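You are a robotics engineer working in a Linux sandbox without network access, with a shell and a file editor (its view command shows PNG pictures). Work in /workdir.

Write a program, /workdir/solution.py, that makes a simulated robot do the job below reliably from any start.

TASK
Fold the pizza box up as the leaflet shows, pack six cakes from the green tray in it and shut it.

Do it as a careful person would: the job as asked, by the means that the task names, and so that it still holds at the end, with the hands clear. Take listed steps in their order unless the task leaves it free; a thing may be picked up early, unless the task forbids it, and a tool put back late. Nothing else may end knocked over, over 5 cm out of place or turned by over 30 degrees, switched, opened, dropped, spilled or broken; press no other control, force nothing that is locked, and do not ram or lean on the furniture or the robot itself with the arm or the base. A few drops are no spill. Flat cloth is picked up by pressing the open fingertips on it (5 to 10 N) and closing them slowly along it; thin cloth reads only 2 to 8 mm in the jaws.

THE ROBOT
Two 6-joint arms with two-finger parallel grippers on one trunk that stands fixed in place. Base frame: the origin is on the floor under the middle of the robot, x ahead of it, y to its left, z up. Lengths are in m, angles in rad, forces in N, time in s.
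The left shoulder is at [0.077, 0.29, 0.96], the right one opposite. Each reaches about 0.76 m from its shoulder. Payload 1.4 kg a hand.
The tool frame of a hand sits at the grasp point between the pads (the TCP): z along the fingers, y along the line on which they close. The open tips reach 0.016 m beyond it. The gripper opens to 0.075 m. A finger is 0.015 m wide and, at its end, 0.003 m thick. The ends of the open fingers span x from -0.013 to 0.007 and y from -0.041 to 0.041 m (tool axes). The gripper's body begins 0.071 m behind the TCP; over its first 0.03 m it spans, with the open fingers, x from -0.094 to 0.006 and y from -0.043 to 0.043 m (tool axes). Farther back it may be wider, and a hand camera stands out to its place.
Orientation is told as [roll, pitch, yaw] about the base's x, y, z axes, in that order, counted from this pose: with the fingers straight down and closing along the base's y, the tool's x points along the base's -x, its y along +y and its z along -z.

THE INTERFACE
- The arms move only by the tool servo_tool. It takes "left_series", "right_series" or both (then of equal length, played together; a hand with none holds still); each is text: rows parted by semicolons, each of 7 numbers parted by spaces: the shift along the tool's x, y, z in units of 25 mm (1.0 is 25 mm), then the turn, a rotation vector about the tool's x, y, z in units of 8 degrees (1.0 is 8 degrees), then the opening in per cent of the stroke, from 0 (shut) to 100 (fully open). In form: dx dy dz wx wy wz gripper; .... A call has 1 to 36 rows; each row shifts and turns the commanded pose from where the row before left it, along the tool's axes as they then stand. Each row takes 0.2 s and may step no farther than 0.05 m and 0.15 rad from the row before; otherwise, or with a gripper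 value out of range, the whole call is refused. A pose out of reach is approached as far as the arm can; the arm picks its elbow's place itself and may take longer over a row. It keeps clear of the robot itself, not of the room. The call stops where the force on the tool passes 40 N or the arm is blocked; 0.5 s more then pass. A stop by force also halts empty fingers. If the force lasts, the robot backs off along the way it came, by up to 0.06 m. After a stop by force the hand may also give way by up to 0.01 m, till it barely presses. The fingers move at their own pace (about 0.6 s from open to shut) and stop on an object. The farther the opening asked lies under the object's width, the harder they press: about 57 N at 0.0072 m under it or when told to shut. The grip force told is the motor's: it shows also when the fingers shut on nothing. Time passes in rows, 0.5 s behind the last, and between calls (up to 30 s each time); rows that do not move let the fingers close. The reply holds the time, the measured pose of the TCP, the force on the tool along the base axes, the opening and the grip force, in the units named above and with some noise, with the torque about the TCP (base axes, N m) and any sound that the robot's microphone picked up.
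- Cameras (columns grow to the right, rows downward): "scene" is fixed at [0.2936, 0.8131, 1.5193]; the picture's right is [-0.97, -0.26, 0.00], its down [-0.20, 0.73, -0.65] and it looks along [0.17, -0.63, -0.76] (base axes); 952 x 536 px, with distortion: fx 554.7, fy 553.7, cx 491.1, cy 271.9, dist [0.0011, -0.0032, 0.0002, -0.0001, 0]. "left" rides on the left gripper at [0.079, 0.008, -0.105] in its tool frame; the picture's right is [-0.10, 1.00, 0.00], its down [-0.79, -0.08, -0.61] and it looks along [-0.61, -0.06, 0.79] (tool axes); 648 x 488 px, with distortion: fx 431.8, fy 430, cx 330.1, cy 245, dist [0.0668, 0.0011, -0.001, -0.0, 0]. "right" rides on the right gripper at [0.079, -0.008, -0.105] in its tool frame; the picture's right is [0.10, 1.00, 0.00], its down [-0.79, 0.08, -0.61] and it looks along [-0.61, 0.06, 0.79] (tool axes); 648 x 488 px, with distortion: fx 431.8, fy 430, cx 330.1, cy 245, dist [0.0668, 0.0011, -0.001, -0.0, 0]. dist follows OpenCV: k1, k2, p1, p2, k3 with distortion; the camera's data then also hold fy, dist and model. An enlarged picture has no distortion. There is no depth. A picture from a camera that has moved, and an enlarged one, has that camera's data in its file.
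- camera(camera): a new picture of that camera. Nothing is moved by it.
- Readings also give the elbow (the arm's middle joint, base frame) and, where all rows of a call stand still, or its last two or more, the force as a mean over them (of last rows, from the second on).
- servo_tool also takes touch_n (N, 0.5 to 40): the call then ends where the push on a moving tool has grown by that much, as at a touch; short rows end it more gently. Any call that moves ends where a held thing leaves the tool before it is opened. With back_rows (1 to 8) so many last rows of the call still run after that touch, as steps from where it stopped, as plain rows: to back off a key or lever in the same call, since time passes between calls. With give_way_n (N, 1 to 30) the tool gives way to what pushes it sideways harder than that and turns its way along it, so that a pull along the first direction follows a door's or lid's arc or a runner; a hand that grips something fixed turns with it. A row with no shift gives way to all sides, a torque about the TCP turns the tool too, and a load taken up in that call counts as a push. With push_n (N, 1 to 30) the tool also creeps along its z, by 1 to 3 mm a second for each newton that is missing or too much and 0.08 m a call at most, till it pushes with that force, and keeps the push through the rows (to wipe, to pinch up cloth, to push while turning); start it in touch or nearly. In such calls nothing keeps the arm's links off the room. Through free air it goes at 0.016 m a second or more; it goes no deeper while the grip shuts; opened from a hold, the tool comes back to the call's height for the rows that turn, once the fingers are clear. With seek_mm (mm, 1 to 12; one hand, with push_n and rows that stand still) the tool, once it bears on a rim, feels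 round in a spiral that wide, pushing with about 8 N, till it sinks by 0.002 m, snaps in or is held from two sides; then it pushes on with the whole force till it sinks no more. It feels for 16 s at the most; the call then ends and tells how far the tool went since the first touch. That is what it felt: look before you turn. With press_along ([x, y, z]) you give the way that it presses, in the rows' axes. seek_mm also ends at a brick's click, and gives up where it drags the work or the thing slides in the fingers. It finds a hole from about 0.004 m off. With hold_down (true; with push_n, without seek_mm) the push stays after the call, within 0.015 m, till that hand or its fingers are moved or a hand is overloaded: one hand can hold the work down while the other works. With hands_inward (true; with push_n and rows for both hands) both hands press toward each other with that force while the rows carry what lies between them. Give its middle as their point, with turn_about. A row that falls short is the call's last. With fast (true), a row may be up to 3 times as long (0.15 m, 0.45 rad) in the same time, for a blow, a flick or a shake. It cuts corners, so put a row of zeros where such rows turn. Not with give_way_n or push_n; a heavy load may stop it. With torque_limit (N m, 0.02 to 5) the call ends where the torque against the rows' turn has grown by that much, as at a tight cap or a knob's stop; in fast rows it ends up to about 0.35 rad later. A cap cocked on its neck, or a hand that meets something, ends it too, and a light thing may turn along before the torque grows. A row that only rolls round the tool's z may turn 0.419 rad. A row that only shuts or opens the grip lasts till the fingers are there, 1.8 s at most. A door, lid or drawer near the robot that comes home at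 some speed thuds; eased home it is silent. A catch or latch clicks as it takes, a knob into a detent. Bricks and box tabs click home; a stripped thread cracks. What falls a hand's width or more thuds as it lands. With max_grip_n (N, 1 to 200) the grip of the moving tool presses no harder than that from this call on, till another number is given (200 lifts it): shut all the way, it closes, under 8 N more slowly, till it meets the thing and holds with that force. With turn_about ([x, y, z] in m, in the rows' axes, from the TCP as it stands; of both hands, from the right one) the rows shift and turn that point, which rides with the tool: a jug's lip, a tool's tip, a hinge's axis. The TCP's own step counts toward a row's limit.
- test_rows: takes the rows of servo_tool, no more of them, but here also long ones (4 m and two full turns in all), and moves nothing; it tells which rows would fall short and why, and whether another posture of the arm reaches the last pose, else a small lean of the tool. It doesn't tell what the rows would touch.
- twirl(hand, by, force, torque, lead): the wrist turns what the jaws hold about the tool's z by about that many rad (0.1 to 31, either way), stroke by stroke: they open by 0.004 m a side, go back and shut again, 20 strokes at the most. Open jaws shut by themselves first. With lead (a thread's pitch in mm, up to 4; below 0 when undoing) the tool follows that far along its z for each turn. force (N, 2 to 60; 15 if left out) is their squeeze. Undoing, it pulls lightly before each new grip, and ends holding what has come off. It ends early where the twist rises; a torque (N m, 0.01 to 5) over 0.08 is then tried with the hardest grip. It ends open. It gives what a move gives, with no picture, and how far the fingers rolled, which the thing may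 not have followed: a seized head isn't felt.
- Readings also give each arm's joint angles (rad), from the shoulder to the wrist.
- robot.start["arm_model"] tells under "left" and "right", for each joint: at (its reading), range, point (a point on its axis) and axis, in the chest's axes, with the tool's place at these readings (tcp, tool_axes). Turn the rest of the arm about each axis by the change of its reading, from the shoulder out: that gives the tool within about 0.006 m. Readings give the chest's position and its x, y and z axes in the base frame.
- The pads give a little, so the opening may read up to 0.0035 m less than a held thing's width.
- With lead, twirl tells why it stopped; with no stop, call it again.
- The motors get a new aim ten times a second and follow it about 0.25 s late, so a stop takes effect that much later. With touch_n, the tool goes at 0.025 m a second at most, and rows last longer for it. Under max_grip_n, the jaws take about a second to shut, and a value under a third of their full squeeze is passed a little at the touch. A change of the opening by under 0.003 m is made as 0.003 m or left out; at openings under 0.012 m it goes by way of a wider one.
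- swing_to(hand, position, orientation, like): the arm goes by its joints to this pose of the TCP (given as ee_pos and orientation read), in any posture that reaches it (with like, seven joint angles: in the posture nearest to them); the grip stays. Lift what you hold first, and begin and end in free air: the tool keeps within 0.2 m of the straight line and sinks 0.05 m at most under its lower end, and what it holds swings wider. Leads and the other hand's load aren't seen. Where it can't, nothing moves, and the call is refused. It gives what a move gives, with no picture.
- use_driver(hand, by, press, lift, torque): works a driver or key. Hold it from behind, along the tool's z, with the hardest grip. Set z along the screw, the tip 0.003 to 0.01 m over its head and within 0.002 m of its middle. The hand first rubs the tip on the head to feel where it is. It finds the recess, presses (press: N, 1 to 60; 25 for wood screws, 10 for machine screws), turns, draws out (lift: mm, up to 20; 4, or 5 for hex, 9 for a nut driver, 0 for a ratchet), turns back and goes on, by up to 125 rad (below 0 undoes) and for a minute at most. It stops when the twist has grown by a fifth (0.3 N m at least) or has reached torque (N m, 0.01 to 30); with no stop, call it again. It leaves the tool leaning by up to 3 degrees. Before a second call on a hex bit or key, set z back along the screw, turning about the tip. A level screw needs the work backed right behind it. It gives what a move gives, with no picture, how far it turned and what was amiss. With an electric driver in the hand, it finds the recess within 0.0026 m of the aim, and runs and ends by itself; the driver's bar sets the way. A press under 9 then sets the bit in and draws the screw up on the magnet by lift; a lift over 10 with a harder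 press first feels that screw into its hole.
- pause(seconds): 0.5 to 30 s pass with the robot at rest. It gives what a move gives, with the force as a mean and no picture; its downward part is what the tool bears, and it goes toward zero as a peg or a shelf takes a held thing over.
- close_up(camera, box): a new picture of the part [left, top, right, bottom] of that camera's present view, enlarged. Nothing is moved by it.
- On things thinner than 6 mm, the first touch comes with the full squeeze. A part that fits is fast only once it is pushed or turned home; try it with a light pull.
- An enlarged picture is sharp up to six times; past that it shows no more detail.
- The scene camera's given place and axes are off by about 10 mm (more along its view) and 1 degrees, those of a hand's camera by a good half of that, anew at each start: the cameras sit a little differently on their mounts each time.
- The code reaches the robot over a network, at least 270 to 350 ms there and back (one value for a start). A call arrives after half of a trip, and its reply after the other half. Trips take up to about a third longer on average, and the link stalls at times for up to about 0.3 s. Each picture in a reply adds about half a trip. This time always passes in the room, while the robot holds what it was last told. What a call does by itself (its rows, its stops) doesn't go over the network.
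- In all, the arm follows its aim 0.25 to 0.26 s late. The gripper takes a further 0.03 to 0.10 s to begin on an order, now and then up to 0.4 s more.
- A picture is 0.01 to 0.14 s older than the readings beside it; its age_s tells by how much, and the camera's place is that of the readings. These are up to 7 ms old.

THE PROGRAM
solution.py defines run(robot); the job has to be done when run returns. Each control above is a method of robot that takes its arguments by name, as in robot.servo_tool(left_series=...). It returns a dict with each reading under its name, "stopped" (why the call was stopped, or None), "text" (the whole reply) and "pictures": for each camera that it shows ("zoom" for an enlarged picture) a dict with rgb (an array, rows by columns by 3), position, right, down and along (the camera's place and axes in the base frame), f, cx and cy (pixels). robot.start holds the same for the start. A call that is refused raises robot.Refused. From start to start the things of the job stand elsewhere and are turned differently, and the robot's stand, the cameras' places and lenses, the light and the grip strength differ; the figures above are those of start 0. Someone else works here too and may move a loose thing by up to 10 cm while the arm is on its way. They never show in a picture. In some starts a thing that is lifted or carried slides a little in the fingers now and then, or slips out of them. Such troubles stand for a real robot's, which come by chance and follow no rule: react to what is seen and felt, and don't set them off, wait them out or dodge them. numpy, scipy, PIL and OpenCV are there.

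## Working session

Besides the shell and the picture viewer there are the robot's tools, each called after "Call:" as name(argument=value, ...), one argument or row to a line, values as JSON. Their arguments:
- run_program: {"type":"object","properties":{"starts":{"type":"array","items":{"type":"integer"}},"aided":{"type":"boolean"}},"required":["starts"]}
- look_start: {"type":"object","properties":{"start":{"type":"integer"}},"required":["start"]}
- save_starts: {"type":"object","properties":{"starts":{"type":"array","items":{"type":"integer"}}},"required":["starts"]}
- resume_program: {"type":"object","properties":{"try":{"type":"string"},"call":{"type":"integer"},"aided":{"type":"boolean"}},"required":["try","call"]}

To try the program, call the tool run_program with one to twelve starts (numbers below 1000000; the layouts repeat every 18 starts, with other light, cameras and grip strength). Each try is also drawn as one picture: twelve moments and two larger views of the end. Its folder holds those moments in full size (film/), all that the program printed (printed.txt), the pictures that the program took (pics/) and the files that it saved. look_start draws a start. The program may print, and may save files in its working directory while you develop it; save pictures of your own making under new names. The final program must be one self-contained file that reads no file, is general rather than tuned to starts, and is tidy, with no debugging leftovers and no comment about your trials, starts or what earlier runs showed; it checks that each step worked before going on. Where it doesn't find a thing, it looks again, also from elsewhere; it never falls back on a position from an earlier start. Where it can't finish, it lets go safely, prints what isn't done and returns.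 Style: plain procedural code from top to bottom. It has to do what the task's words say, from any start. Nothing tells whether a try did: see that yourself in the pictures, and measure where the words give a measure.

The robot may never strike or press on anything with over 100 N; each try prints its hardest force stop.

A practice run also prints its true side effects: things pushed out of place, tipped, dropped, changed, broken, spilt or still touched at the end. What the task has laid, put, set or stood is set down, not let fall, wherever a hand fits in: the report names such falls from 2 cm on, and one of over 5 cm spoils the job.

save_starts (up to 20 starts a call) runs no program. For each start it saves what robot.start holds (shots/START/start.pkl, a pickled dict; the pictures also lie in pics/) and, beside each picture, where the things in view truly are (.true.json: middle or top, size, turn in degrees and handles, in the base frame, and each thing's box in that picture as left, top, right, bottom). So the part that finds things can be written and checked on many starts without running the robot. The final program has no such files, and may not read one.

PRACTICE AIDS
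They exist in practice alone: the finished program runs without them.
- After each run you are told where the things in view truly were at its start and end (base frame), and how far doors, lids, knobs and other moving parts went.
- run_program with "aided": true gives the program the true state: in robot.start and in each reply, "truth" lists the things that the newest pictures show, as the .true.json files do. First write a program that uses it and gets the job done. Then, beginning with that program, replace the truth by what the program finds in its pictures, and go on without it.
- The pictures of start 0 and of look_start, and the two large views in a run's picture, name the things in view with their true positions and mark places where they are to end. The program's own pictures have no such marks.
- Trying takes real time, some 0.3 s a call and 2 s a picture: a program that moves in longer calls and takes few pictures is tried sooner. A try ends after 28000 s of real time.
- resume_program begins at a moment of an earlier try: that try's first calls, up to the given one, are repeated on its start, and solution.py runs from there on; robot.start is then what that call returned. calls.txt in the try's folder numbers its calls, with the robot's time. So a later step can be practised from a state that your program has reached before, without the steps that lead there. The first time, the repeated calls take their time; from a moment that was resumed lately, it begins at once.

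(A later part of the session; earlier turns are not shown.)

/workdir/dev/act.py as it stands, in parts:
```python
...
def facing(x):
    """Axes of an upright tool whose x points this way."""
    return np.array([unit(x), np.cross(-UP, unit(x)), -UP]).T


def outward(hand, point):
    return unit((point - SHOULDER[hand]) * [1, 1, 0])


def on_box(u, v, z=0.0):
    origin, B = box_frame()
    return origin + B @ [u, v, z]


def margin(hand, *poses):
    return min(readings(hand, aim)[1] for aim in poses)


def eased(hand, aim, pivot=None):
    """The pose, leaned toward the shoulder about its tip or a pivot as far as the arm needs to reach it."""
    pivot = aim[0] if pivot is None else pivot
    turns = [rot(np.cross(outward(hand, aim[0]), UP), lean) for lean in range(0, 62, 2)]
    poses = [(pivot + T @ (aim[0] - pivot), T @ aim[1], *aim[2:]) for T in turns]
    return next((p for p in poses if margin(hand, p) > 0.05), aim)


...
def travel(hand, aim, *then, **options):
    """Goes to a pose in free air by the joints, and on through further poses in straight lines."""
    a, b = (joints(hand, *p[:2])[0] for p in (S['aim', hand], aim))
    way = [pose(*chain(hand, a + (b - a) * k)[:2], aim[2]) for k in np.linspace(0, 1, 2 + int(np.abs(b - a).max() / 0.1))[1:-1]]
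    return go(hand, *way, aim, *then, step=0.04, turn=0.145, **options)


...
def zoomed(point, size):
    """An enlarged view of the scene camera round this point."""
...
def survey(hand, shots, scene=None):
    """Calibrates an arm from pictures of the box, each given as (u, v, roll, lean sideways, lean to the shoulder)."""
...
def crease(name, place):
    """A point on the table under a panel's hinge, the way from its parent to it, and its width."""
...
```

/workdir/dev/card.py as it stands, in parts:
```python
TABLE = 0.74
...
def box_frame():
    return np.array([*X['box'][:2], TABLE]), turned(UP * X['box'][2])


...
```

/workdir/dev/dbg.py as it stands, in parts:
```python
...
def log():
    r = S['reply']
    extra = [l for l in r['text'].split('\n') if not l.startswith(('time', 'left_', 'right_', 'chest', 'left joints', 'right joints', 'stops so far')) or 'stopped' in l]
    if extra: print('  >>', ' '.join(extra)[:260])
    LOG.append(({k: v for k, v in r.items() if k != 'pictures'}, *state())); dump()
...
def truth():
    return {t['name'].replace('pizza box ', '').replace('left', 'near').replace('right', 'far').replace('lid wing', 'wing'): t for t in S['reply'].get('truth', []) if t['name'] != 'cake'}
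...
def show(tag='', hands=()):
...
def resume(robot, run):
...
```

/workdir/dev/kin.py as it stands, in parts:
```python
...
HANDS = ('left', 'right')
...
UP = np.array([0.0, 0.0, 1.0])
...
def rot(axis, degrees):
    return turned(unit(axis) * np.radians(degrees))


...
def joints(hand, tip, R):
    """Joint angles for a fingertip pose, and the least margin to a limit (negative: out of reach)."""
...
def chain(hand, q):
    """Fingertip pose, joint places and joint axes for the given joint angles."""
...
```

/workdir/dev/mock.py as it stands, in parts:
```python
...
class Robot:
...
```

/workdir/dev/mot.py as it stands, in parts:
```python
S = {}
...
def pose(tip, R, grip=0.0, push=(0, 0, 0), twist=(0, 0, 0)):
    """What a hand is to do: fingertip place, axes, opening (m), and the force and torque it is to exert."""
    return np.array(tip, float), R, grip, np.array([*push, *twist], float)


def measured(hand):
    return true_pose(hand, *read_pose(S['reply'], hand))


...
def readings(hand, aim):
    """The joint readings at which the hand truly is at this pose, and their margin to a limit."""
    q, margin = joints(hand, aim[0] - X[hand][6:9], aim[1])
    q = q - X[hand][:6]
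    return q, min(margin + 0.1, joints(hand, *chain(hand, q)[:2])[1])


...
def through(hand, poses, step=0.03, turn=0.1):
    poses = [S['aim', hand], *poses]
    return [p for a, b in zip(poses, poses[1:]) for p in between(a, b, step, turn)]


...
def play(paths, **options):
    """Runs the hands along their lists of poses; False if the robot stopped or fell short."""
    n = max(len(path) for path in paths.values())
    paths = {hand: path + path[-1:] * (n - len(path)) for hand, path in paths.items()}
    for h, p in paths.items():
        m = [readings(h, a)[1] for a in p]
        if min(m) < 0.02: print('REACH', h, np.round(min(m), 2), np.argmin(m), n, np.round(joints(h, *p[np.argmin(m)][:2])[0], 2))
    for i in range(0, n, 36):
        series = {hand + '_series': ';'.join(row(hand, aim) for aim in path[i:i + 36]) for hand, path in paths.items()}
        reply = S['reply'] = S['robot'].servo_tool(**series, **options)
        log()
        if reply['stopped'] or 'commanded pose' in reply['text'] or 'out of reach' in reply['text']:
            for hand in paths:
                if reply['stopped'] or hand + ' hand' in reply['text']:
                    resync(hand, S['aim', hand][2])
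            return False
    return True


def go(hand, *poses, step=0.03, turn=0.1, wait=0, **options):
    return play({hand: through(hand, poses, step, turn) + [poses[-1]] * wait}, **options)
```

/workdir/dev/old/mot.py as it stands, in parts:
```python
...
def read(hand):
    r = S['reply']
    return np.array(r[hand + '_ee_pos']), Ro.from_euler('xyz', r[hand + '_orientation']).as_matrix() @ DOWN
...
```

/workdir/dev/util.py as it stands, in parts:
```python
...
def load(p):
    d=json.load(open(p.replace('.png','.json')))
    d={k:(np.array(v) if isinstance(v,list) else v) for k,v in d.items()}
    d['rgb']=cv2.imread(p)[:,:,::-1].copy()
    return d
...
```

View /workdir/start0/pics/000_scene.png

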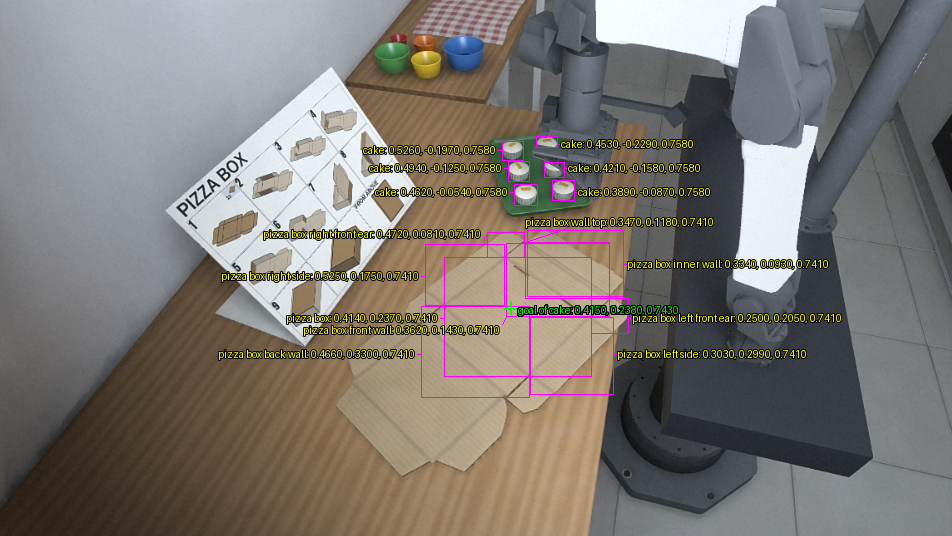

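```bash
cd /workdir; cat runs/020_start3/printed.txt; ls runs/020_start3 runs/020_start3/film; ls pics | head -50; cat dev/mock.py
```

```text
resumed 83.9 83.9
near side 0.021 0.0031 16
down 88.9 box -5.0 A 0.4 in [-15.9   2.6] out [58.7 -0.4] F [-1. 12.] g 74.7 0.0
lean 38 inset -5 92.2 box -5.0 A 0.3 in [-4.3  2.3] out [34.  29.4] F [-1. 20.] g 47.0 0.1
up 96.2 box 2.0 A 0.4 in [-10.1  59.8] out [60.8 84.4] F [-2. -1.] g 75.0 0.0
far side 0.018 0.0016 16
down 103.2 box -2.0 A 0.4 in [-20.9   1.3] out [53.7 -3.1] F [-1. 12.] g 74.7 0.0
lean 39 inset -4 107.5 box 1.0 A 1.4 in [-19.4   1.1] out [20.6 28.6] F [-6. 23.] g 48.5 0.1
up 111.5 box 5.0 A 1.3 in [-17.7  61.6] out [52.5 87.2] F [-3. -1.] g 74.7 0.0
inner wall 0.021 0.0031 16
down 119.9 box -3.0 A -0.0 in [-21.4   2.2] out [53.  -1.4] F [-0. 12.] g 74.5 0.1
lean 31 inset 2 122.3 box -5.0 A 0.7 in [-10.4   1.9] out [32.8 25.8] F [ 0. 13.] g 49.3 0.0
up 126.0 box -5.0 A 0.7 in [-18.8  59.7] out [53.5 79.5] F [-1. -1.] g 75.0 0.1
near wing 0.028 0.0031 16
down 133.4 box -6.0 A 0.1 in [-23.4   2.4] out [51.3 -0.3] F [-2. 12.] g 74.7 0.0
lean 38 inset 5 136.1 box -5.0 A 3.1 in [-11.1   1.7] out [26.5 29.1] F [ 2. 16.] g 46.5 0.1
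up 140.0 box -3.0 A 3.1 in [-20.6  60. ] out [50.2 84.9] F [-2. -1.] g 75.0 0.2
far wing 0.025 0.0031 16
down 146.8 box 3.0 A 0.3 in [-26.3   1.2] out [48.3 -3. ] F [-1. 12.] g 74.7 0.0
lean 38 inset 1 150.2 box 3.0 A 0.7 in [-20.9   1.4] out [14.4 25.2] F [-3. 20.] g 42.5 0.1
up 154.1 box 5.0 A 0.8 in [-21.6  61.4] out [48.9 86. ] F [-4.  0.] g 74.7 0.1
runs/020_start3:
calls.txt
film
film.png
log.pkl
printed.txt
solution.py

runs/020_start3/film:
00_80s.png
01_86s.png
02_92s.png
03_100s.png
04_107s.png
05_117s.png
06_117s.png
07_125s.png
08_133s.png
09_144s.png
10_152s.png
11_154s.png
"""dry run: perfect arms, the box is drawn where the program believes it is"""
import sys,pickle,os,numpy as np,cv2
from scipy.spatial.transform import Rotation as Ro
os.chdir('/tmp'); G={'__name__':'sol'}; exec(compile(open('/workdir/solution.py').read(),'solution.py','exec'),G)
class Robot:
    class Refused(Exception): pass
    def __init__(s,k):
        s.start=pickle.load(open(f'/workdir/shots/{k}/start.pkl','rb')); s.start.pop('truth',None); s.r={k:v for k,v in s.start.items() if k!='pictures'}; s.r.update(text='',stopped=None); s.t=0; s.n=0; s.pics=0
    def servo_tool(s,**k):
        s.n+=1
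        for h in G['HANDS']:
            if h+'_series' in k:
                tip,R=G['read_pose'](s.r,h); p=tip-R@G['TIP']; rows=k[h+'_series'].split(';'); assert len(rows)<=36
                for row in rows:
                    x=np.array(row.split(),float); assert np.isfinite(x).all(); p=p+R@x[:3]*.025; R=R@G['turned'](np.radians(x[3:6]*8))
                s.r=dict(s.r,**{h+'_ee_pos':list(p),h+'_orientation':list(Ro.from_matrix(R@G['DOWN'].T).as_euler('xyz')),h+'_grip_width':x[6]*.00075})
        s.t+=len(rows)*.2+.9; s.r['time']=s.t; return dict(s.r,pictures={})
    def draw(s,c,name):
        im=np.zeros_like(c['rgb']); im[:]=(120,80,50); v=G['view_of'](name,dict(c,rgb=im),s.r); eye=G['lens'](v)[0]
        P=[G['placed'](o,np.full(len(o),k)) for k,(_,o) in enumerate(G['PANELS'].values())]
        for p in sorted(P,key=lambda p:-np.linalg.norm(p.mean(0)-eye)+10*p[:,2].mean()):
            n=G['unit'](np.cross(p[1]-p[0],p[-1]-p[0])); cv2.fillPoly(im,[np.clip(G['project'](v,p),-9999,9999).round().astype(np.int32)],tuple(float(a*(.75+.25*abs(n[2]))) for a in (200,170,120)))
        if name!='scene':
            tip,R=G['read_pose'](s.r,name)
            for o,q in zip(G['FINGER_OUTLINES'][::1 if name=='left' else -1],G['project'](dict(v,name='scene'),tip+G['FINGER_ENDS']@R.T)): cv2.fillPoly(im,[np.int32(np.multiply(o,[1 if name=='left' else -1,1])+q)],(30,30,30))
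        s.pics+=1; s.t+=.6; return dict(c,rgb=im)
    def camera(s,camera):
        c=dict(s.start['pictures'][camera])
        if camera!='scene':
            t0,R0=G['read_pose'](s.start,camera); t,R=G['read_pose'](s.r,camera); C=R@R0.T
            c['position']=t+C@(np.array(c['position'])-t0)
            for k in ('right','down','along'): c[k]=C@c[k]
        return dict(text='',stopped=None,pictures={camera:s.draw(c,camera)})
    def close_up(s,camera,box):
        c=dict(s.start['pictures'][camera]); k=952/(box[2]-box[0]); c.update(f=c['f']*k,fy=c['f']*k,cx=(c['cx']-box[0])*k,cy=(c['cy']-box[1])*k,dist=(0,0))
        return dict(text='',stopped=None,pictures={'zoom':s.draw(c,camera)})
    def pause(s,seconds): s.t+=seconds; return dict(s.r,pictures={})
G['dump']=lambda:None
r=Robot(int(sys.argv[1]) if len(sys.argv)>1 else 3); G['run'](r); print('mock: time %.0f calls %d pics %d'%(r.t,r.n,r.pics))
```

```bash
cd /workdir; python3 -c "
import json
d=json.load(open('shots/3/pics/000_scene.true.json'))
for t in d: print(t)
" 2>&1 | cut -c1-500 | head -40; ls dev/old
```

```text
time_s
things
dbg.py
e1.py
e2.py
e3.py
e4.py
fitk.py
geo.py
kin.py
lay.py
mot.py
sheet.py
util.py
```

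```bash
cd /workdir; cat dev/lay.py dev/util.py dev/sheet.py dev/mk.sh; python3 -c "
import json
d=json.load(open('shots/3/pics/000_scene.true.json'))
for t in d['things']: print(t)
" 2>&1 | cut -c1-330 | head -24; python3 dev/lay.py
```

```text
import sys; sys.path.insert(0,'dev')
from util import *
I=[]
for i in range(18):
    c=load(f'shots/{i}/pics/000_scene.png')
    im=rect(c,[0,0],0,0.741,(0.0,0.9),(-0.5,0.75),0.003)[:,:,::-1].copy()
    g=np.clip(110/np.median(im[im>0]),0.8,3); im=np.clip(im*g,0,255).astype(np.uint8)
    P=lambda x,y:(int(x/0.003),int((0.75-y)/0.003))
    for s in (1,-1):
        cv2.circle(im,P(0.06,0.3*s),3,(0,0,255),-1); cv2.circle(im,P(0.06,0.3*s),180,(0,0,255),1)
    cv2.putText(im,str(i),(5,25),0,.8,(0,255,255),2)
    I.append(im)
cv2.imwrite('/tmp/a.png',np.vstack([np.hstack(I[k:k+6]) for k in range(0,18,6)]))
import cv2,json,numpy as np
def load(p):
    d=json.load(open(p.replace('.png','.json')))
    d={k:(np.array(v) if isinstance(v,list) else v) for k,v in d.items()}
    d['rgb']=cv2.imread(p)[:,:,::-1].copy()
    return d
def proj(c,P):
    P=np.asarray(P,float); Q=(P-c['position'])@np.array([c['right'],c['down'],c['along']]).T
    x=Q[...,0]/Q[...,2]; y=Q[...,1]/Q[...,2]
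    if 'dist' in c:
        k1,k2,p1,p2,k3=c['dist']; r=x*x+y*y; g=1+k1*r+k2*r*r+k3*r**3
        x,y=x*g+2*p1*x*y+p2*(r+2*x*x), y*g+p1*(r+2*y*y)+2*p2*x*y
    return np.stack([x*c['f']+c['cx'],y*c.get('fy',c['f'])+c['cy']],-1)
def rect(c,o,yaw,z,ur,vr,res):
    u=np.arange(ur[0],ur[1],res); v=np.arange(vr[1],vr[0],-res)
    U,V=np.meshgrid(u,v); a=np.radians(yaw)
    P=np.stack([o[0]+U*np.cos(a)-V*np.sin(a),o[1]+U*np.sin(a)+V*np.cos(a),U*0+z],-1)
    m=proj(c,P).astype(np.float32)
    return cv2.remap(c['rgb'],m[...,0],m[...,1],cv2.INTER_CUBIC)
import cv2,numpy as np,glob,sys
run=sorted(glob.glob('/workdir/runs/%s*'%(sys.argv[1] if sys.argv[1]!='l' else '')))[-1]
pat=sys.argv[2] if len(sys.argv)>2 else 'zoom'
F=[f for f in sorted(glob.glob(run+'/pics/*.png'),key=lambda f:int(f.split('/')[-1].split('_')[0])) if any(p in f.split('/')[-1] for p in pat.split(','))]
if len(sys.argv)>3: F=eval('F['+sys.argv[3]+']') if ':' in sys.argv[3] else [F[int(i)] for i in sys.argv[3].split(',')]
cols=int(sys.argv[4]) if len(sys.argv)>4 else 3
W=int(sys.argv[5]) if len(sys.argv)>5 else 1500//cols
I=[]
for f in F:
    im=cv2.imread(f); im=cv2.resize(im,(W,int(im.shape[0]*W/im.shape[1])),interpolation=cv2.INTER_AREA)
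    cv2.putText(im,f.split('/')[-1][:-4],(5,18),0,.55,(0,0,255),2); I.append(im)
H=max(i.shape[0] for i in I); I=[cv2.copyMakeBorder(i,0,H-i.shape[0],0,0,0) for i in I]
while len(I)%cols: I.append(I[0]*0)
cv2.imwrite('/tmp/a.png',np.vstack([np.hstack(I[k:k+cols]) for k in range(0,len(I),cols)])); print(run,len(F))
#!/bin/bash
cd /workdir; cat dev/kin.py dev/card.py dev/see.py dev/mot.py dev/act.py dev/dbg.py dev/$1 > solution.py; python3 -m py_compile solution.py
{'name': 'pizza box', 'centre': [0.435, 0.186, 0.741], 'size': [0.203, 0.163, 0.003], 'yaw': 6.0, 'tilt': 0, 'foot_top_z': [0.74, 0.743], 'box': [434, 263, 557, 349]}
{'name': 'cake', 'centre': [0.452, -0.251, 0.758], 'size': [0.046, 0.046, 0.028], 'yaw': -1.0, 'tilt': 0, 'foot_top_z': [0.744, 0.771], 'box': [552, 166, 571, 181]}
{'name': 'pizza box inside', 'top': [0.435, 0.188, 0.743], 'size': [0.176, 0.126], 'yaw': 6.0}
{'name': 'cake', 'centre': [0.454, -0.173, 0.758], 'size': [0.046, 0.046, 0.028], 'yaw': -1.0, 'tilt': 0, 'foot_top_z': [0.744, 0.771], 'box': [540, 183, 560, 201]}
{'name': 'cake', 'centre': [0.376, -0.093, 0.758], 'size': [0.046, 0.046, 0.028], 'yaw': -1.0, 'tilt': 0, 'foot_top_z': [0.744, 0.771], 'box': [560, 211, 581, 230]}
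{'name': 'cake', 'centre': [0.374, -0.171, 0.758], 'size': [0.046, 0.046, 0.028], 'yaw': -1.0, 'tilt': 0, 'foot_top_z': [0.744, 0.771], 'box': [572, 193, 590, 210]}
{'name': 'cake', 'centre': [0.372, -0.249, 0.758], 'size': [0.046, 0.046, 0.028], 'yaw': -1.0, 'tilt': 0, 'foot_top_z': [0.744, 0.771], 'box': [583, 174, 593, 179]}
{'name': 'cake', 'centre': [0.456, -0.095, 0.758], 'size': [0.046, 0.046, 0.028], 'yaw': -1.0, 'tilt': 0, 'foot_top_z': [0.744, 0.771], 'box': [528, 201, 548, 220]}
{'name': 'green tray', 'centre': [0.414, -0.172, 0.747], 'size': [0.18, 0.26, 0.014], 'yaw': -1.0, 'tilt': 0, 'foot_top_z': [0.74, 0.754], 'box': [512, 161, 599, 242]}
{'name': 'pizza box left front ear', 'centre': [0.32, 0.066, 0.741], 'handles': [[0.333, 0.045, 0.741]], 'moves': 'turns', 'axis': [-0.99, -0.11, 0.0], 'pivot': [0.316, 0.095, 0.741], 'now': -0.0, 'shut_open': [90.0, 0.0], 'box': [558, 266, 583, 292]}
{'name': 'pizza box left side', 'centre': [0.308, 0.173, 0.741], 'moves': 'turns', 'axis': [-0.11, 0.99, 0.0], 'pivot': [0.334, 0.176, 0.741], 'now': 0.0, 'shut_open': [90.0, 0.0], 'box': [536, 286, 580, 355]}
{'name': 'pizza box front wall', 'centre': [0.446, 0.08, 0.741], 'moves': 'turns', 'axis': [-0.99, -0.11, 0.0], 'pivot': [0.444, 0.105, 0.741], 'now': -0.0, 'shut_open': [90.0, 0.0], 'box': [464, 247, 563, 285]}
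{'name': 'pizza box wall top', 'centre': [0.449, 0.051, 0.741], 'moves': 'turns', 'axis': [-0.99, -0.11, 0.0], 'pivot': [0.449, 0.055, 0.741], 'now': -0.0, 'shut_open': [90.0, 0.0], 'box': [474, 245, 561, 268]}
{'name': 'pizza box left back ear', 'centre': [0.297, 0.279, 0.741], 'handles': [[0.305, 0.302, 0.741]], 'moves': 'turns', 'axis': [0.99, 0.11, 0.0], 'pivot': [0.3, 0.251, 0.741], 'now': 0.0, 'shut_open': [90.0, 0.0], 'box': [529, 348, 562, 380]}
{'name': 'pizza box inner wall', 'centre': [0.452, 0.023, 0.741], 'handles': [[0.454, 0.006, 0.741]], 'moves': 'turns', 'axis': [-0.99, -0.11, 0.0], 'pivot': [0.45, 0.048, 0.741], 'now': -0.0, 'shut_open': [90.0, 0.0], 'box': [474, 231, 565, 265]}
{'name': 'pizza box back wall', 'centre': [0.424, 0.293, 0.741], 'moves': 'turns', 'axis': [0.99, 0.11, 0.0], 'pivot': [0.426, 0.268, 0.741], 'now': -0.0, 'shut_open': [90.0, 0.0], 'box': [423, 321, 535, 372]}
```

View /tmp/a.png

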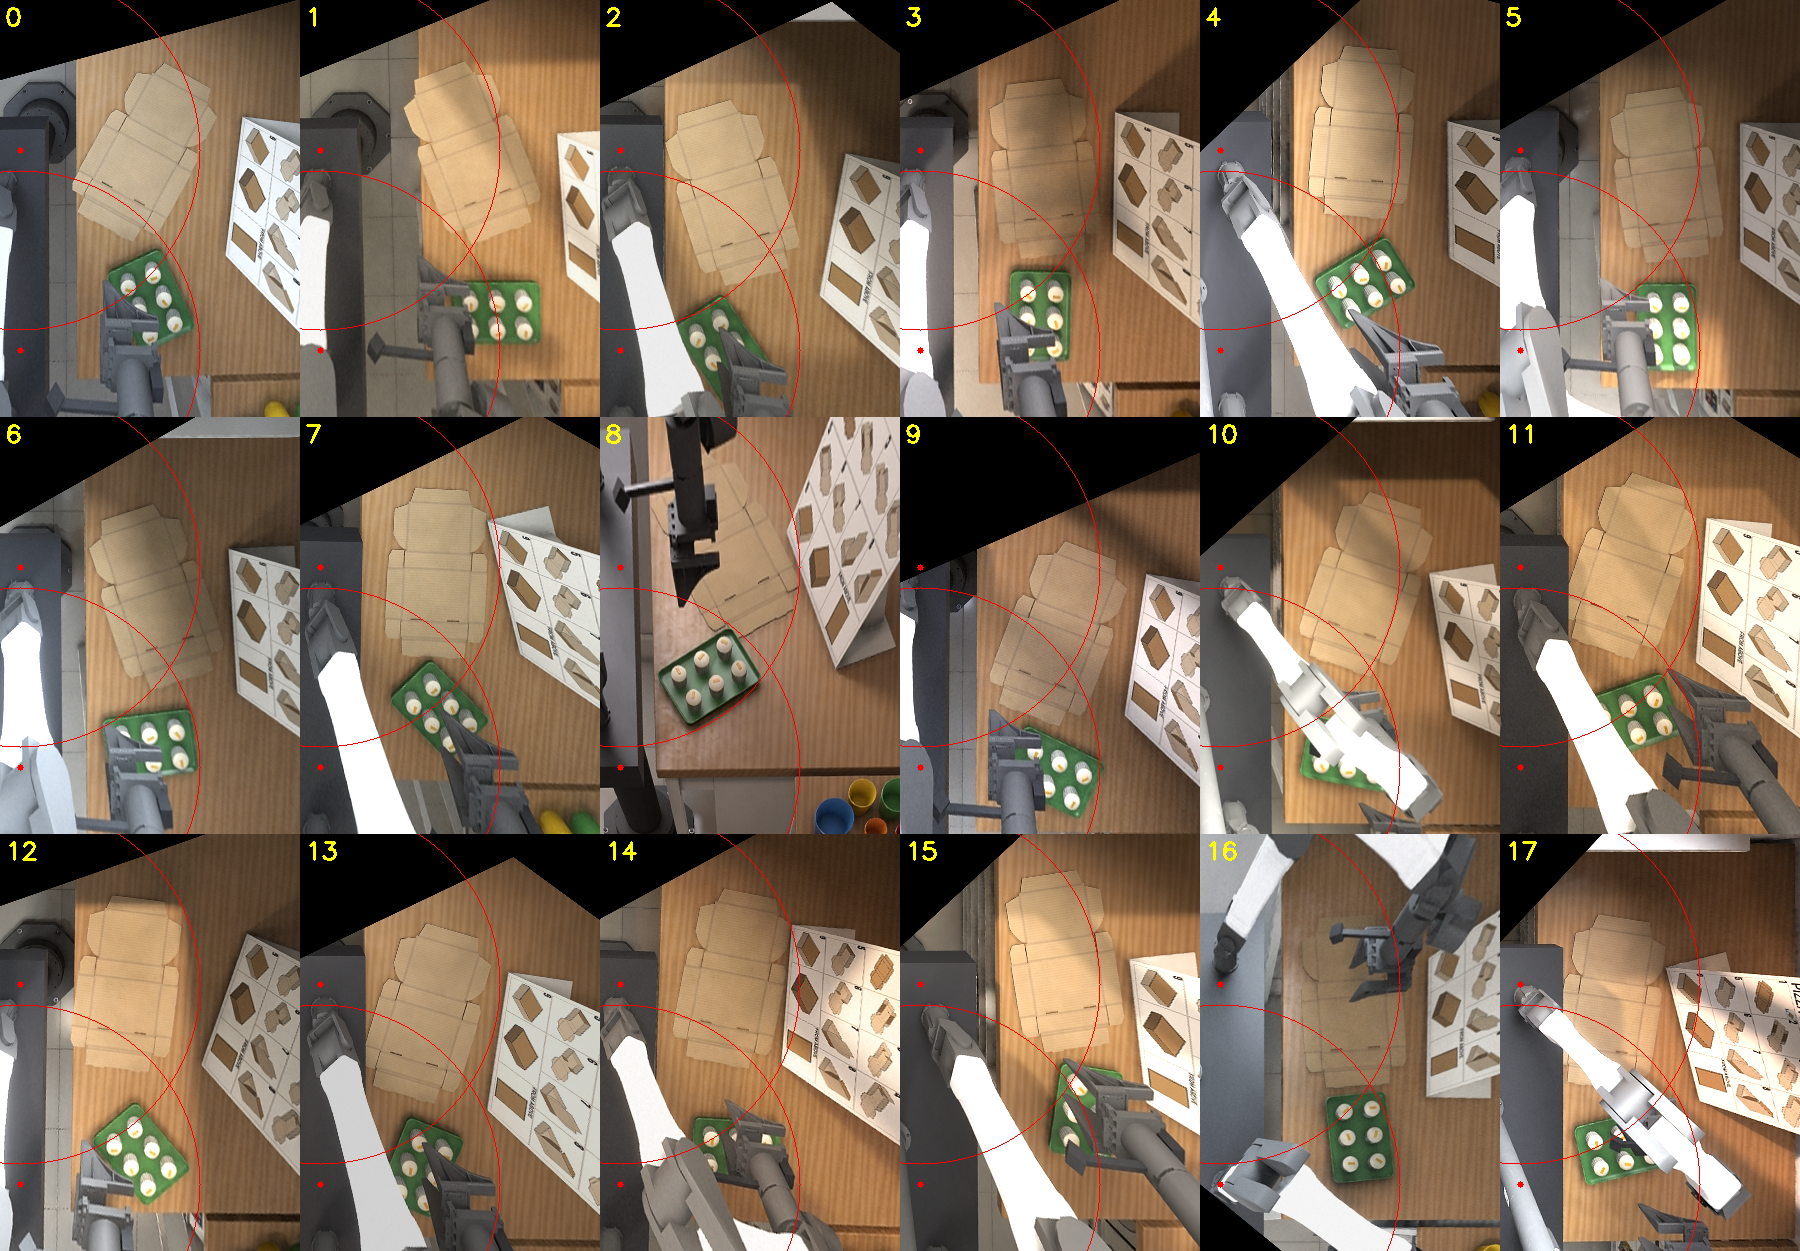

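```bash
cd /workdir; python3 -c "
import json
for i in range(18):
  d=json.load(open(f'shots/{i}/pics/000_scene.true.json'))['things']
  T={t['name']:t for t in d}
  print(i,T['pizza box']['centre'][:2],T['pizza box']['yaw'],'tray',T.get('green tray',{}).get('centre'),T.get('green tray',{}).get('yaw'))
import glob
seen={}
for f in glob.glob('shots/*/pics/*.true.json'):
  for t in json.load(open(f))['things']:
    if t['name'] not in seen: seen[t['name']]=t
for n,t in seen.items(): print(n,{k:v for k,v in t.items() if k in('shut_open','handles','size')})
"; cat runs/016_start3/calls.txt | cut -c1-150 | head -40
```

```text
0 [0.414, 0.237] -29.0 tray None None
1 [0.507, 0.235] 19.0 tray [0.545, -0.171, 0.747] -91.0
2 [0.396, 0.123] 17.0 tray [0.351, -0.259, 0.747] -146.0
3 [0.435, 0.186] 6.0 tray [0.414, -0.172, 0.747] -1.0
4 [0.489, 0.273] -5.0 tray [0.494, -0.113, 0.747] -58.0
5 [0.493, 0.153] 8.0 tray [0.484, -0.235, 0.747] 1.0
6 [0.46, 0.164] 18.0 tray [0.42, -0.198, 0.747] 97.0
7 [0.417, 0.197] -2.0 tray [0.43, -0.146, 0.747] -135.0
8 [0.434, 0.252] 27.0 tray [0.351, -0.077, 0.747] 121.0
9 [0.457, 0.042] -20.0 tray [0.459, -0.293, 0.747] -116.0
10 [0.46, 0.209] -19.0 tray [0.418, -0.221, 0.747] -101.0
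11 [0.358, 0.257] -18.0 tray [0.378, -0.109, 0.747] -70.0
12 [0.39, 0.241] -6.0 tray None None
13 [0.354, 0.139] -16.0 tray [0.35, -0.252, 0.747] 158.0
14 [0.398, 0.276] -9.0 tray [0.427, -0.163, 0.747] 89.0
15 [0.48, 0.308] 8.0 tray None None
16 [0.448, 0.204] 4.0 tray None None
17 [0.348, 0.176] -9.0 tray [0.386, -0.189, 0.747] 103.0
pizza box {'size': [0.203, 0.163, 0.003]}
cake {'size': [0.046, 0.046, 0.028]}
pizza box inside {'size': [0.176, 0.126]}
green tray {'size': [0.18, 0.26, 0.014]}
pizza box left front ear {'handles': [[0.333, 0.045, 0.741]], 'shut_open': [90.0, 0.0]}
pizza box left side {'shut_open': [90.0, 0.0]}
pizza box front wall {'shut_open': [90.0, 0.0]}
pizza box wall top {'shut_open': [90.0, 0.0]}
pizza box left back ear {'handles': [[0.305, 0.302, 0.741]], 'shut_open': [90.0, 0.0]}
pizza box inner wall {'handles': [[0.454, 0.006, 0.741]], 'shut_open': [90.0, 0.0]}
pizza box back wall {'shut_open': [90.0, 0.0]}
pizza box right front ear {'handles': [[0.45, 0.028, 0.741]], 'shut_open': [90.0, 0.0]}
pizza box right side {'shut_open': [90.0, 0.0]}
pizza box left lid wing {'handles': [[0.317, 0.511, 0.741]], 'shut_open': [90.0, 0.0]}
1 7.1 s servo_tool
2 7.5 s camera
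3 11.7 s servo_tool
4 12.1 s camera
5 15.6 s servo_tool
6 16.0 s camera
7 21.2 s servo_tool
8 21.6 s camera
9 24.9 s servo_tool
10 25.2 s camera
11 30.5 s servo_tool
12 30.8 s camera
13 34.2 s servo_tool
14 34.5 s camera
15 38.8 s servo_tool
16 39.1 s camera
17 53.7 s servo_tool
18 55.8 s servo_tool
19 58.5 s servo_tool
20 60.4 s servo_tool
21 63.3 s servo_tool
22 63.7 s camera
23 67.6 s servo_tool
24 70.7 s servo_tool
25 73.8 s servo_tool
26 76.8 s servo_tool
27 79.8 s servo_tool
28 80.2 s camera
29 83.9 s servo_tool
30 87.0 s servo_tool
31 89.5 s servo_tool
32 93.4 s servo_tool
33 95.1 s servo_tool
34 97.4 s servo_tool
35 99.1 s servo_tool
36 99.4 s close_up
37 100.0 s camera
38 102.9 s servo_tool
39 106.0 s servo_tool
40 107.4 s servo_tool
```

```bash
cd /workdir; ls runs/016_start3/pics | grep png | tr '\n' ' '; ls runs/012_start13/pics | grep png | tr '\n' ' '; python3 - <<'E'
import cv2,numpy as np
a=[cv2.imread('runs/020_start3/film/%s'%f) for f in ('02_92s.png','04_107s.png')]
print(a[0].shape)
b=[cv2.imread('shots/%d/pics/000_scene.png'%i) for i in (8,16,1,12)]
r=lambda i:cv2.resize(i,(900,int(900*i.shape[0]/i.shape[1])))
cv2.imwrite('/tmp/a.png',np.vstack([np.hstack([r(x) for x in a]),np.hstack([r(x) for x in b[:2]])]))
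E
```

```text
000_left.png 000_right.png 000_scene.png 003_left.png 005_left.png 008_left.png 011_left.png 013_left.png 016_left.png 018_left.png 021_left.png 029_left.png 038_left.png 049_zoom.png 050_left.png 061_left.png 071_zoom.png 072_left.png 082_zoom.png 083_left.png 093_zoom.png 094_left.png 104_left.png 114_zoom.png 115_left.png 124_zoom.png 125_left.png 000_left.png 000_right.png 000_scene.png 017_left.png 018_zoom.png 024_left.png 025_zoom.png 036_left.png 037_zoom.png 041_zoom.png (400, 640, 3)
```

View /tmp/a.png

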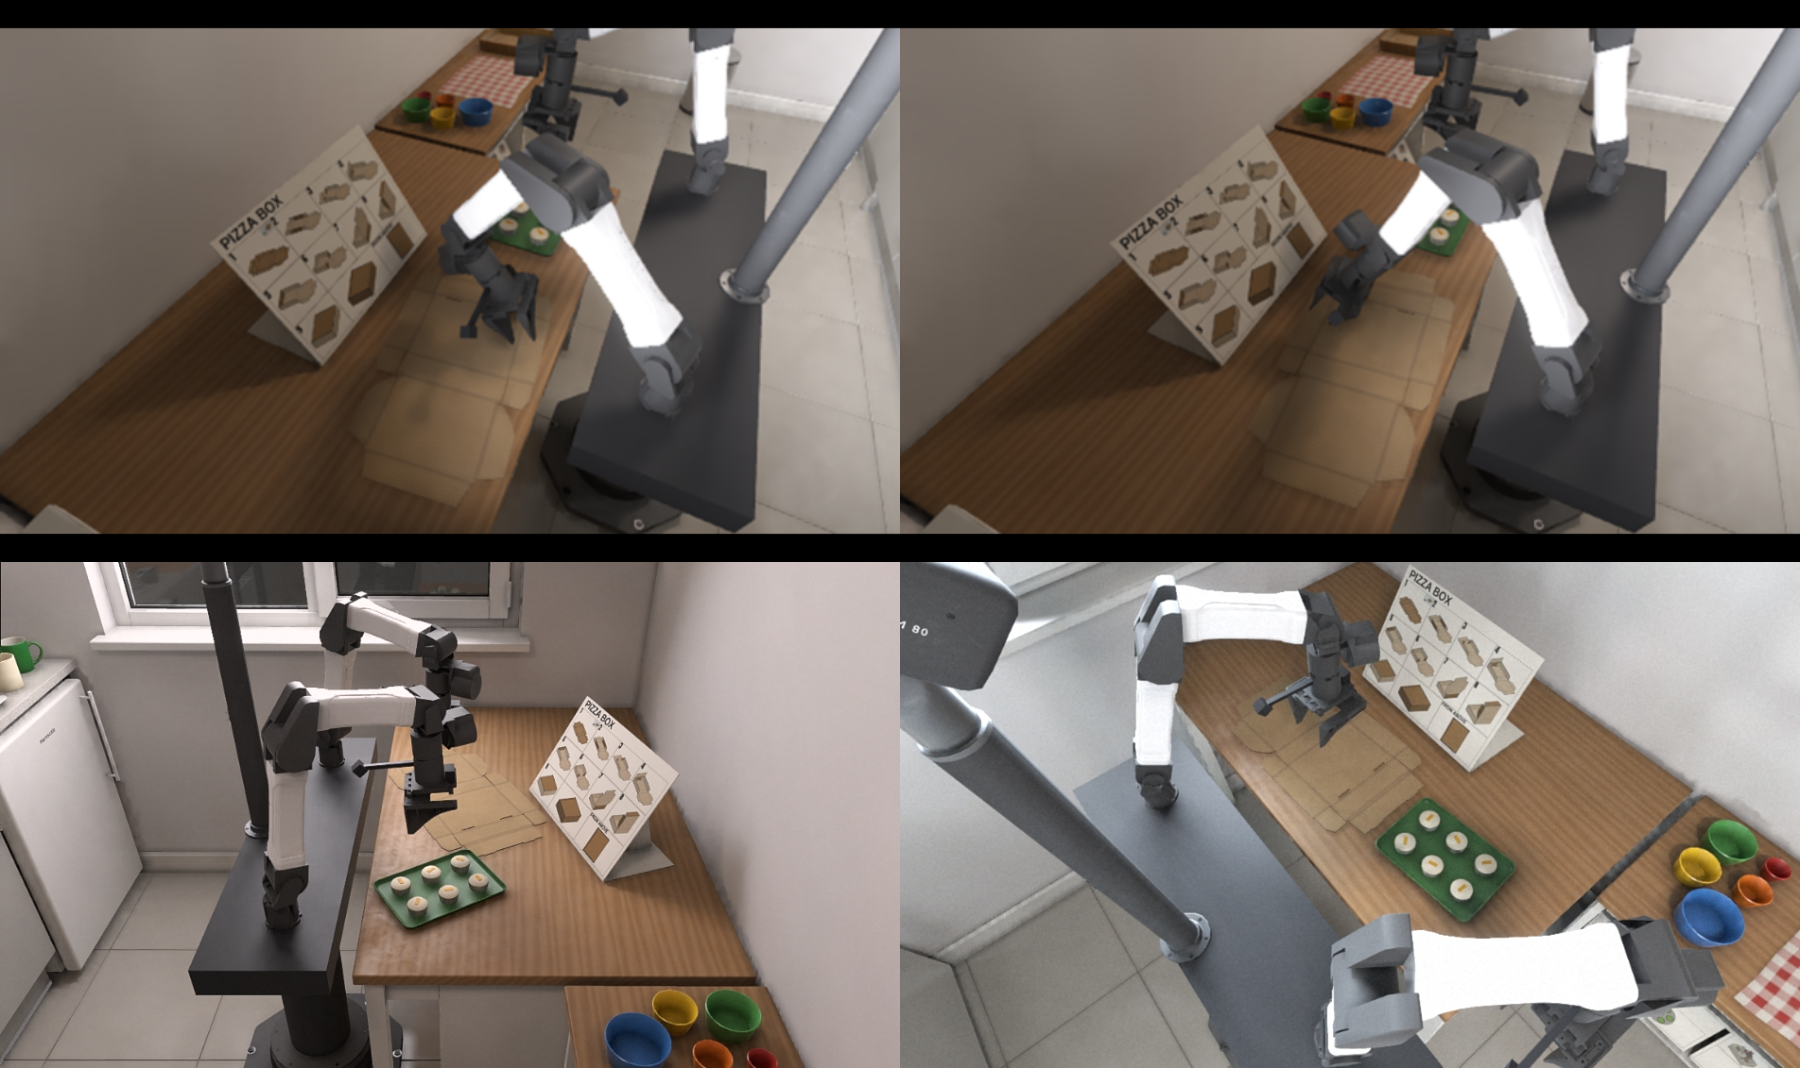

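```bash
cd /workdir; cat >> dev/dbg.py <<'E'
def spheres(hand, aim):
    tip, R, g = aim[:3]; q = joints(hand, tip, R)[0]; _, _, P, A = chain(hand, q)
    loc = [(x, s * (g / 2 + y), z, r) for s in (-1, 1) for x, y, z, r in ((-0.003, 0.003, -0.006, 0.006), (-0.012, 0.007, -0.03, 0.011), (-0.012, 0.012, -0.062, 0.016), (-0.04, 0.01, -0.062, 0.014), (-0.072, 0.01, -0.075, 0.013), (-0.01, 0.025, -0.095, 0.018), (-0.075, 0.025, -0.095, 0.018))]
    loc += [(x, y, -0.105, 0.021) for x in (-0.014, -0.074) for y in (-0.024, 0.024)] + [(-0.044, 0, -0.135, 0.032), (-0.044, 0, -0.17, 0.034), (0.087, 0, -0.13, 0.024), (0.04, 0, -0.135, 0.01)]
    L = np.array(loc); C = list(tip + L[:, :3] @ R.T); r = list(L[:, 3])
    C += [P[4] + A[4] * 0.05 * np.sign(A[4] @ (outward(hand, tip) + UP))]; r += [0.036]
    for a, b, n in ((P[4], P[3], 2), (P[3], P[2], 6), (P[2], P[1], 6)):
        for k in range(n): C.append(a + (b - a) * (k + 1) / n); r.append(0.036)
    return np.array(C), np.array(r)
def clear(a, b):
    (A, r), (B, s) = spheres('left', a), spheres('right', b)
    return (np.linalg.norm(A[:, None] - B, axis=2) - r[:, None] - s).min()
def check(paths):
    n = max(len(p) for p in paths.values()); P = {h: paths.get(h, [S['aim', h]] * n) for h in HANDS}
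    c = [clear(a, b) for a, b in zip(P['left'], P['right'])]
    if min(c) < 0.02: print('CLOSE %.0f at %d/%d' % (min(c) * 1000, np.argmin(c), n))
    for h, p in paths.items():
        m = [readings(h, a)[1] for a in p]
        if min(m) < 0.02: print('REACH', h, np.round(min(m), 2), np.argmin(m), n, np.round(joints(h, *p[np.argmin(m)][:2])[0], 2))
        low = min((C[14:, 2] - r[14:]).min() for C, r in (spheres(h, a) for a in p)) - TABLE
        if low < 0.03: print('LOW', h, round(low * 1000))
        plate = min((np.hypot(np.maximum(C[:, 0] - 0.16, 0), np.maximum(abs(C[:, 2] - 0.865) - 0.025, 0)) - r)[:-3].min() for C, r in (spheres(h, a) for a in p))
        if plate < 0.015: print('PLATE', h, round(plate * 1000))
E
python3 - <<'E'
s=open('/workdir/dev/mot.py').read()
a=s.index("    for h, p in paths.items():\n        m = ["); b=s.index("    for i in range(0, n, 36):")
s=s[:a]+"    check(paths)\n"+s[b:]
open('/workdir/dev/mot.py','w').write(s)
s=open('/workdir/dev/mock.py').read()
s=s.replace("r=Robot(int(sys.argv[1]) if len(sys.argv)>1 else 3); G['run'](r)","""r=Robot(int(sys.argv[1]) if len(sys.argv)>1 else 3)
def fake(robot,run):
    D=pickle.load(open('/workdir/runs/%s/log.pkl'%run,'rb')); T=float([l.split()[1] for l in open('/workdir/runs/%s/calls.txt'%run) if l.split()[0]==sys.argv[2]][0])
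    rr=min(D['LOG'],key=lambda l:abs(l[0]['time']-T))[0]; robot.start=dict(rr,pictures=robot.start['pictures']) ; s0=robot.start; robot.r=dict(rr,text='',stopped=None); robot.t=T; real(robot,run); robot.start=pickle.load(open(f'/workdir/shots/{sys.argv[1]}/start.pkl','rb'))
if len(sys.argv)>2: real=G['resume']; G['resume']=fake
G['run'](r)""")
open('/workdir/dev/mock.py','w').write(s)
E
cat > dev/two.py <<'E'


def park(hand):
    side = 1 if hand == 'left' else -1
    point = np.array([0.3, 0.47 * side, 0.9]) if hand == 'left' else np.array([0.3, -0.2, 0.9])
    travel(hand, pose(point, facing(-outward(hand, point)), S['aim', hand][2]))


def raised(hand, aim, height):
    return eased(hand, pose(aim[0] + UP * height, aim[1], aim[2]))


def hold(hand, u, v, force=20, lean=10, roll=0):
    point = on_box(u, v, 0.003)
    out = outward(hand, point)
    aim = eased(hand, pose(point, rot(np.cross(out, UP), lean) @ rot(UP, roll) @ facing(-out)))
    travel(hand, raised(hand, aim, 0.09), raised(hand, aim, 0.015))
    go(hand, aim, pose(*aim[:3], -UP * force), step=0.006)


def lift(hand, height=0.09):
    aim = pose(*S['aim', hand][:3])
    go(hand, aim, raised(hand, aim, height))


def finger(point, out, R, s, z, gap, lean, push=0, press=0):
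    T = rot(np.cross(UP, out), lean)
    return pose(point + out * s + UP * z - T @ out * gap / 2, T @ R, gap, -out * push - UP * press)


def sweep(hand, holder, name, place, peak, N=7, sign=None):
    point, out, width = crease(name, place)
    R = max((facing(s * np.cross(out, UP)) for s in (-1, 1)), key=lambda R: margin(hand, finger(point, out, R, width, 0, 0.06, 8)))
    at = lambda *a, **k: eased(hand, finger(point, out, R, *a, **k), point + out * a[0] + UP * a[1])
    g = 0.05
    first = at(width + 0.007, 0, g, 8)
    travel(hand, raised(hand, first, 0.09), raised(hand, first, 0.012))
    go(hand, first, at(width + 0.007, 0, g, 8, 0, 4), step=0.005, wait=1); info('down', hand, name, g)
    held = S['aim', holder]
    back = lambda n: pose(*held[:3], held[3][:3] + out * n / 2)
    a = through(hand, [at(width, 0, g, 8, 2, 4), at(width, 0, g, 8, N, 3)], 0.003)
    play({hand: a + a[-1:], holder: [back(-p[3][:3] @ out) for p in a]}); info('push', hand, name, g)
    for angles in ((2, 4, 7, 10, 14), (18, 22, 26, 30, 35)):
        a = []
        for d in angles:
            t = np.radians(d); n = np.interp(d, (0, 20, 40), (N, N, 3))
            a.append(at(width * np.cos(t), width * np.sin(t), g, 8, n * np.cos(t), n * np.sin(t) + np.interp(d, (0, 4), (2, -1))))
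        play({hand: a, holder: [back(-p[3][:3] @ out) for p in a]}); info('arc%d' % d, hand, name, g)
    t = np.radians(peak); r = width - 0.008
    end = r * np.cos(t) + 0.0015 * np.sin(t), 0.0015 + r * np.sin(t) - 0.0015 * np.cos(t)
    a = through(hand, [at(0.025, 0.027, g, 8, 2), at(0, 0.036, 0.04, 5, 1.5), at(-0.02, 0.036, 0.035, 0, 1), at(*end, 0.035, 0, 0.7, 1)], 0.008)
    play({hand: a + a[-1:], holder: [back(0)]}); info('over', hand, name, g)
    go(hand, at(end[0] + 0.005, 0.045, 0.04, 0), at(-0.005, 0.065, 0.05, 0), at(0, 0.09, 0.05, 0), step=0.012); info('up', hand, name, g)


def info(tag, hand, name, g=None):
    r = S['reply']; p, R = measured(hand); o, B = box_frame(); T = truth(); point, out, _ = crease(name, 0)
    tip = max([((p + R[:, 1] * s * r[hand + '_grip_width'] / 2 - point) @ np.array([out, UP]).T * 1000) for s in (-1, 1)], key=lambda t: t[0])
    print(tag, 'box', (np.round(out @ (np.array(T['pizza box']['centre']) - o) * 1000), T['pizza box']['yaw']) if 'pizza box' in T else '', 'A', T.get(name, {}).get('now'), 'tip', tip.round(1), 'F', np.round(np.array([out, UP]) @ r[hand + '_wrist_force']))
E
cat > dev/mk.sh <<'E'
#!/bin/bash
cd /workdir; cat dev/kin.py dev/card.py dev/see.py dev/mot.py dev/act.py dev/dbg.py dev/two.py dev/$1 > solution.py; python3 -m py_compile solution.py
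E
cat > dev/e8.py <<'E'


def run(robot):
    resume(robot, '016_start3')
    park('left')
    survey('right', [(0, -120, 0, 0, 15), (-60, -90, -70, 0, 10), (-60, -40, 70, 0, 10), (0, -40, 0, 25, 10), (0, -60, 0, -25, 10), (-40, -120, 0, 0, -15), (0, 40, 0, 0, 25)])
    park('right')
    hold('right', -0.08, -0.04)
    sweep('left', 'right', 'far side', -0.04, 143)
    lift('right'); park('right')
    hold('left', 0.05, 0.0)
    sweep('right', 'left', 'near side', -0.02, 143)
    park('right'); lift('left'); park('left'); zoomed(on_box(0, 0.04), 0.2); show('end')
E
sh dev/mk.sh e8.py; python3 dev/mock.py 3 29
```

```text
resumed 83.9 83.9
  >> 
  >> 
  >> 
  >> 
  >> 
  >> 
  >> 
  >> 
calibrated right 7 0.88 [ -1. -11.  11.  -4.   0. -21.   0.  -0.  -2.   4.   4.   1.   9. -15.  15.]
  >> 
  >> 
  >> 
  >> 
  >> 
down box (np.float64(5.0), 7.0) A None tip [ 51.9 -18.8] F [-0.  2.]
  >> 
push box (np.float64(5.0), 7.0) A None tip [-7.7 -9.5] F [-0.  2.]
  >> 
arc14 box (np.float64(5.0), 7.0) A None tip [-9.3 12.6] F [-0.  2.]
  >> 
arc35 box (np.float64(5.0), 7.0) A None tip [15.  29.2] F [-0.  2.]
CLOSE 6 at 10/12
  >> 
over box (np.float64(5.0), 7.0) A None tip [-37.7  32.3] F [-0.  2.]
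CLOSE 6 at 0/8
  >> 
up box (np.float64(5.0), 7.0) A None tip [  5.3 103.9] F [-0.  2.]
  >> 
  >> 
  >> 
  >> 
CLOSE 8 at 10/15
  >> 
CLOSE 11 at 3/6
  >> 
down box (np.float64(-5.0), 7.0) A 0.4 tip [ 66.9 -20.5] F [ 1. -1.]
CLOSE 6 at 2/6
  >> 
push box (np.float64(-5.0), 7.0) A 0.4 tip [5.4 3.2] F [ 1. -1.]
CLOSE 6 at 0/5
  >> 
arc14 box (np.float64(-5.0), 7.0) A 0.4 tip [ 0.8 31. ] F [ 1. -1.]
CLOSE 8 at 0/5
  >> 
arc35 box (np.float64(-5.0), 7.0) A 0.4 tip [17.9 33.1] F [ 1. -1.]
CLOSE -19 at 10/12
  >> 
over box (np.float64(-5.0), 7.0) A 0.4 tip [-35.   19.9] F [ 1. -1.]
CLOSE -11 at 0/8
  >> 
up box (np.float64(-5.0), 7.0) A 0.4 tip [ 2.8 99.6] F [ 1. -1.]
CLOSE -8 at 0/13
  >> 
  >> 
  >> 
end t=187 box [0.417, 0.234] 7.0/0 
mock: time 188 calls 32 pics 8
```

```bash
cd /workdir; sed -i "s/    if extra: print('  >>'/    if ''.join(extra): print('  >>'/" dev/dbg.py; sed -i "s/(np.round(out @ (np.array(T\['pizza box'\]\['centre'\]) - o) \* 1000), T/(round(out @ (np.array(T['pizza box']['centre']) - o) * 1000), T/" dev/two.py
python3 - <<'E'
s=open('/workdir/dev/e8.py').read()
s=s.replace("    park('right')\n    hold('right', -0.08, -0.04)","    park('right'); zoomed(on_box(0, 0.04), 0.12)\n    hold('right', -0.09, -0.05)").replace("hold('left', 0.05, 0.0)","hold('left', 0.065, 0.03, lean=0, roll=-60)").replace("'near side', -0.02","'near side', -0.01")
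open('/workdir/dev/e8.py','w').write(s)
E
sh dev/mk.sh e8.py; python3 dev/mock.py 3 29 | grep -v "^[a-z0-9]* box"; sed -i 's/roll=-60/roll=-90/' dev/e8.py; sh dev/mk.sh e8.py; python3 dev/mock.py 3 29 | grep -v "^[a-z0-9]* box"
```

```text
resumed 83.9 83.9
calibrated right 7 0.88 [ -1. -11.  11.  -4.   0. -21.   0.  -0.  -2.   4.   4.   1.   9. -15.  15.]
CLOSE 12 at 10/12
CLOSE 13 at 0/8
CLOSE -13 at 12/15
CLOSE -7 at 7/8
CLOSE -8 at 0/13
end t=191 box [0.417, 0.234] 7.0/0 
mock: time 192 calls 32 pics 9
resumed 83.9 83.9
calibrated right 7 0.88 [ -1. -11.  11.  -4.   0. -21.   0.  -0.  -2.   4.   4.   1.   9. -15.  15.]
CLOSE 12 at 10/12
CLOSE 13 at 0/8
CLOSE -2 at 12/15
CLOSE -7 at 7/8
CLOSE -17 at 0/13
end t=194 box [0.417, 0.234] 7.0/0 
mock: time 195 calls 32 pics 9
```

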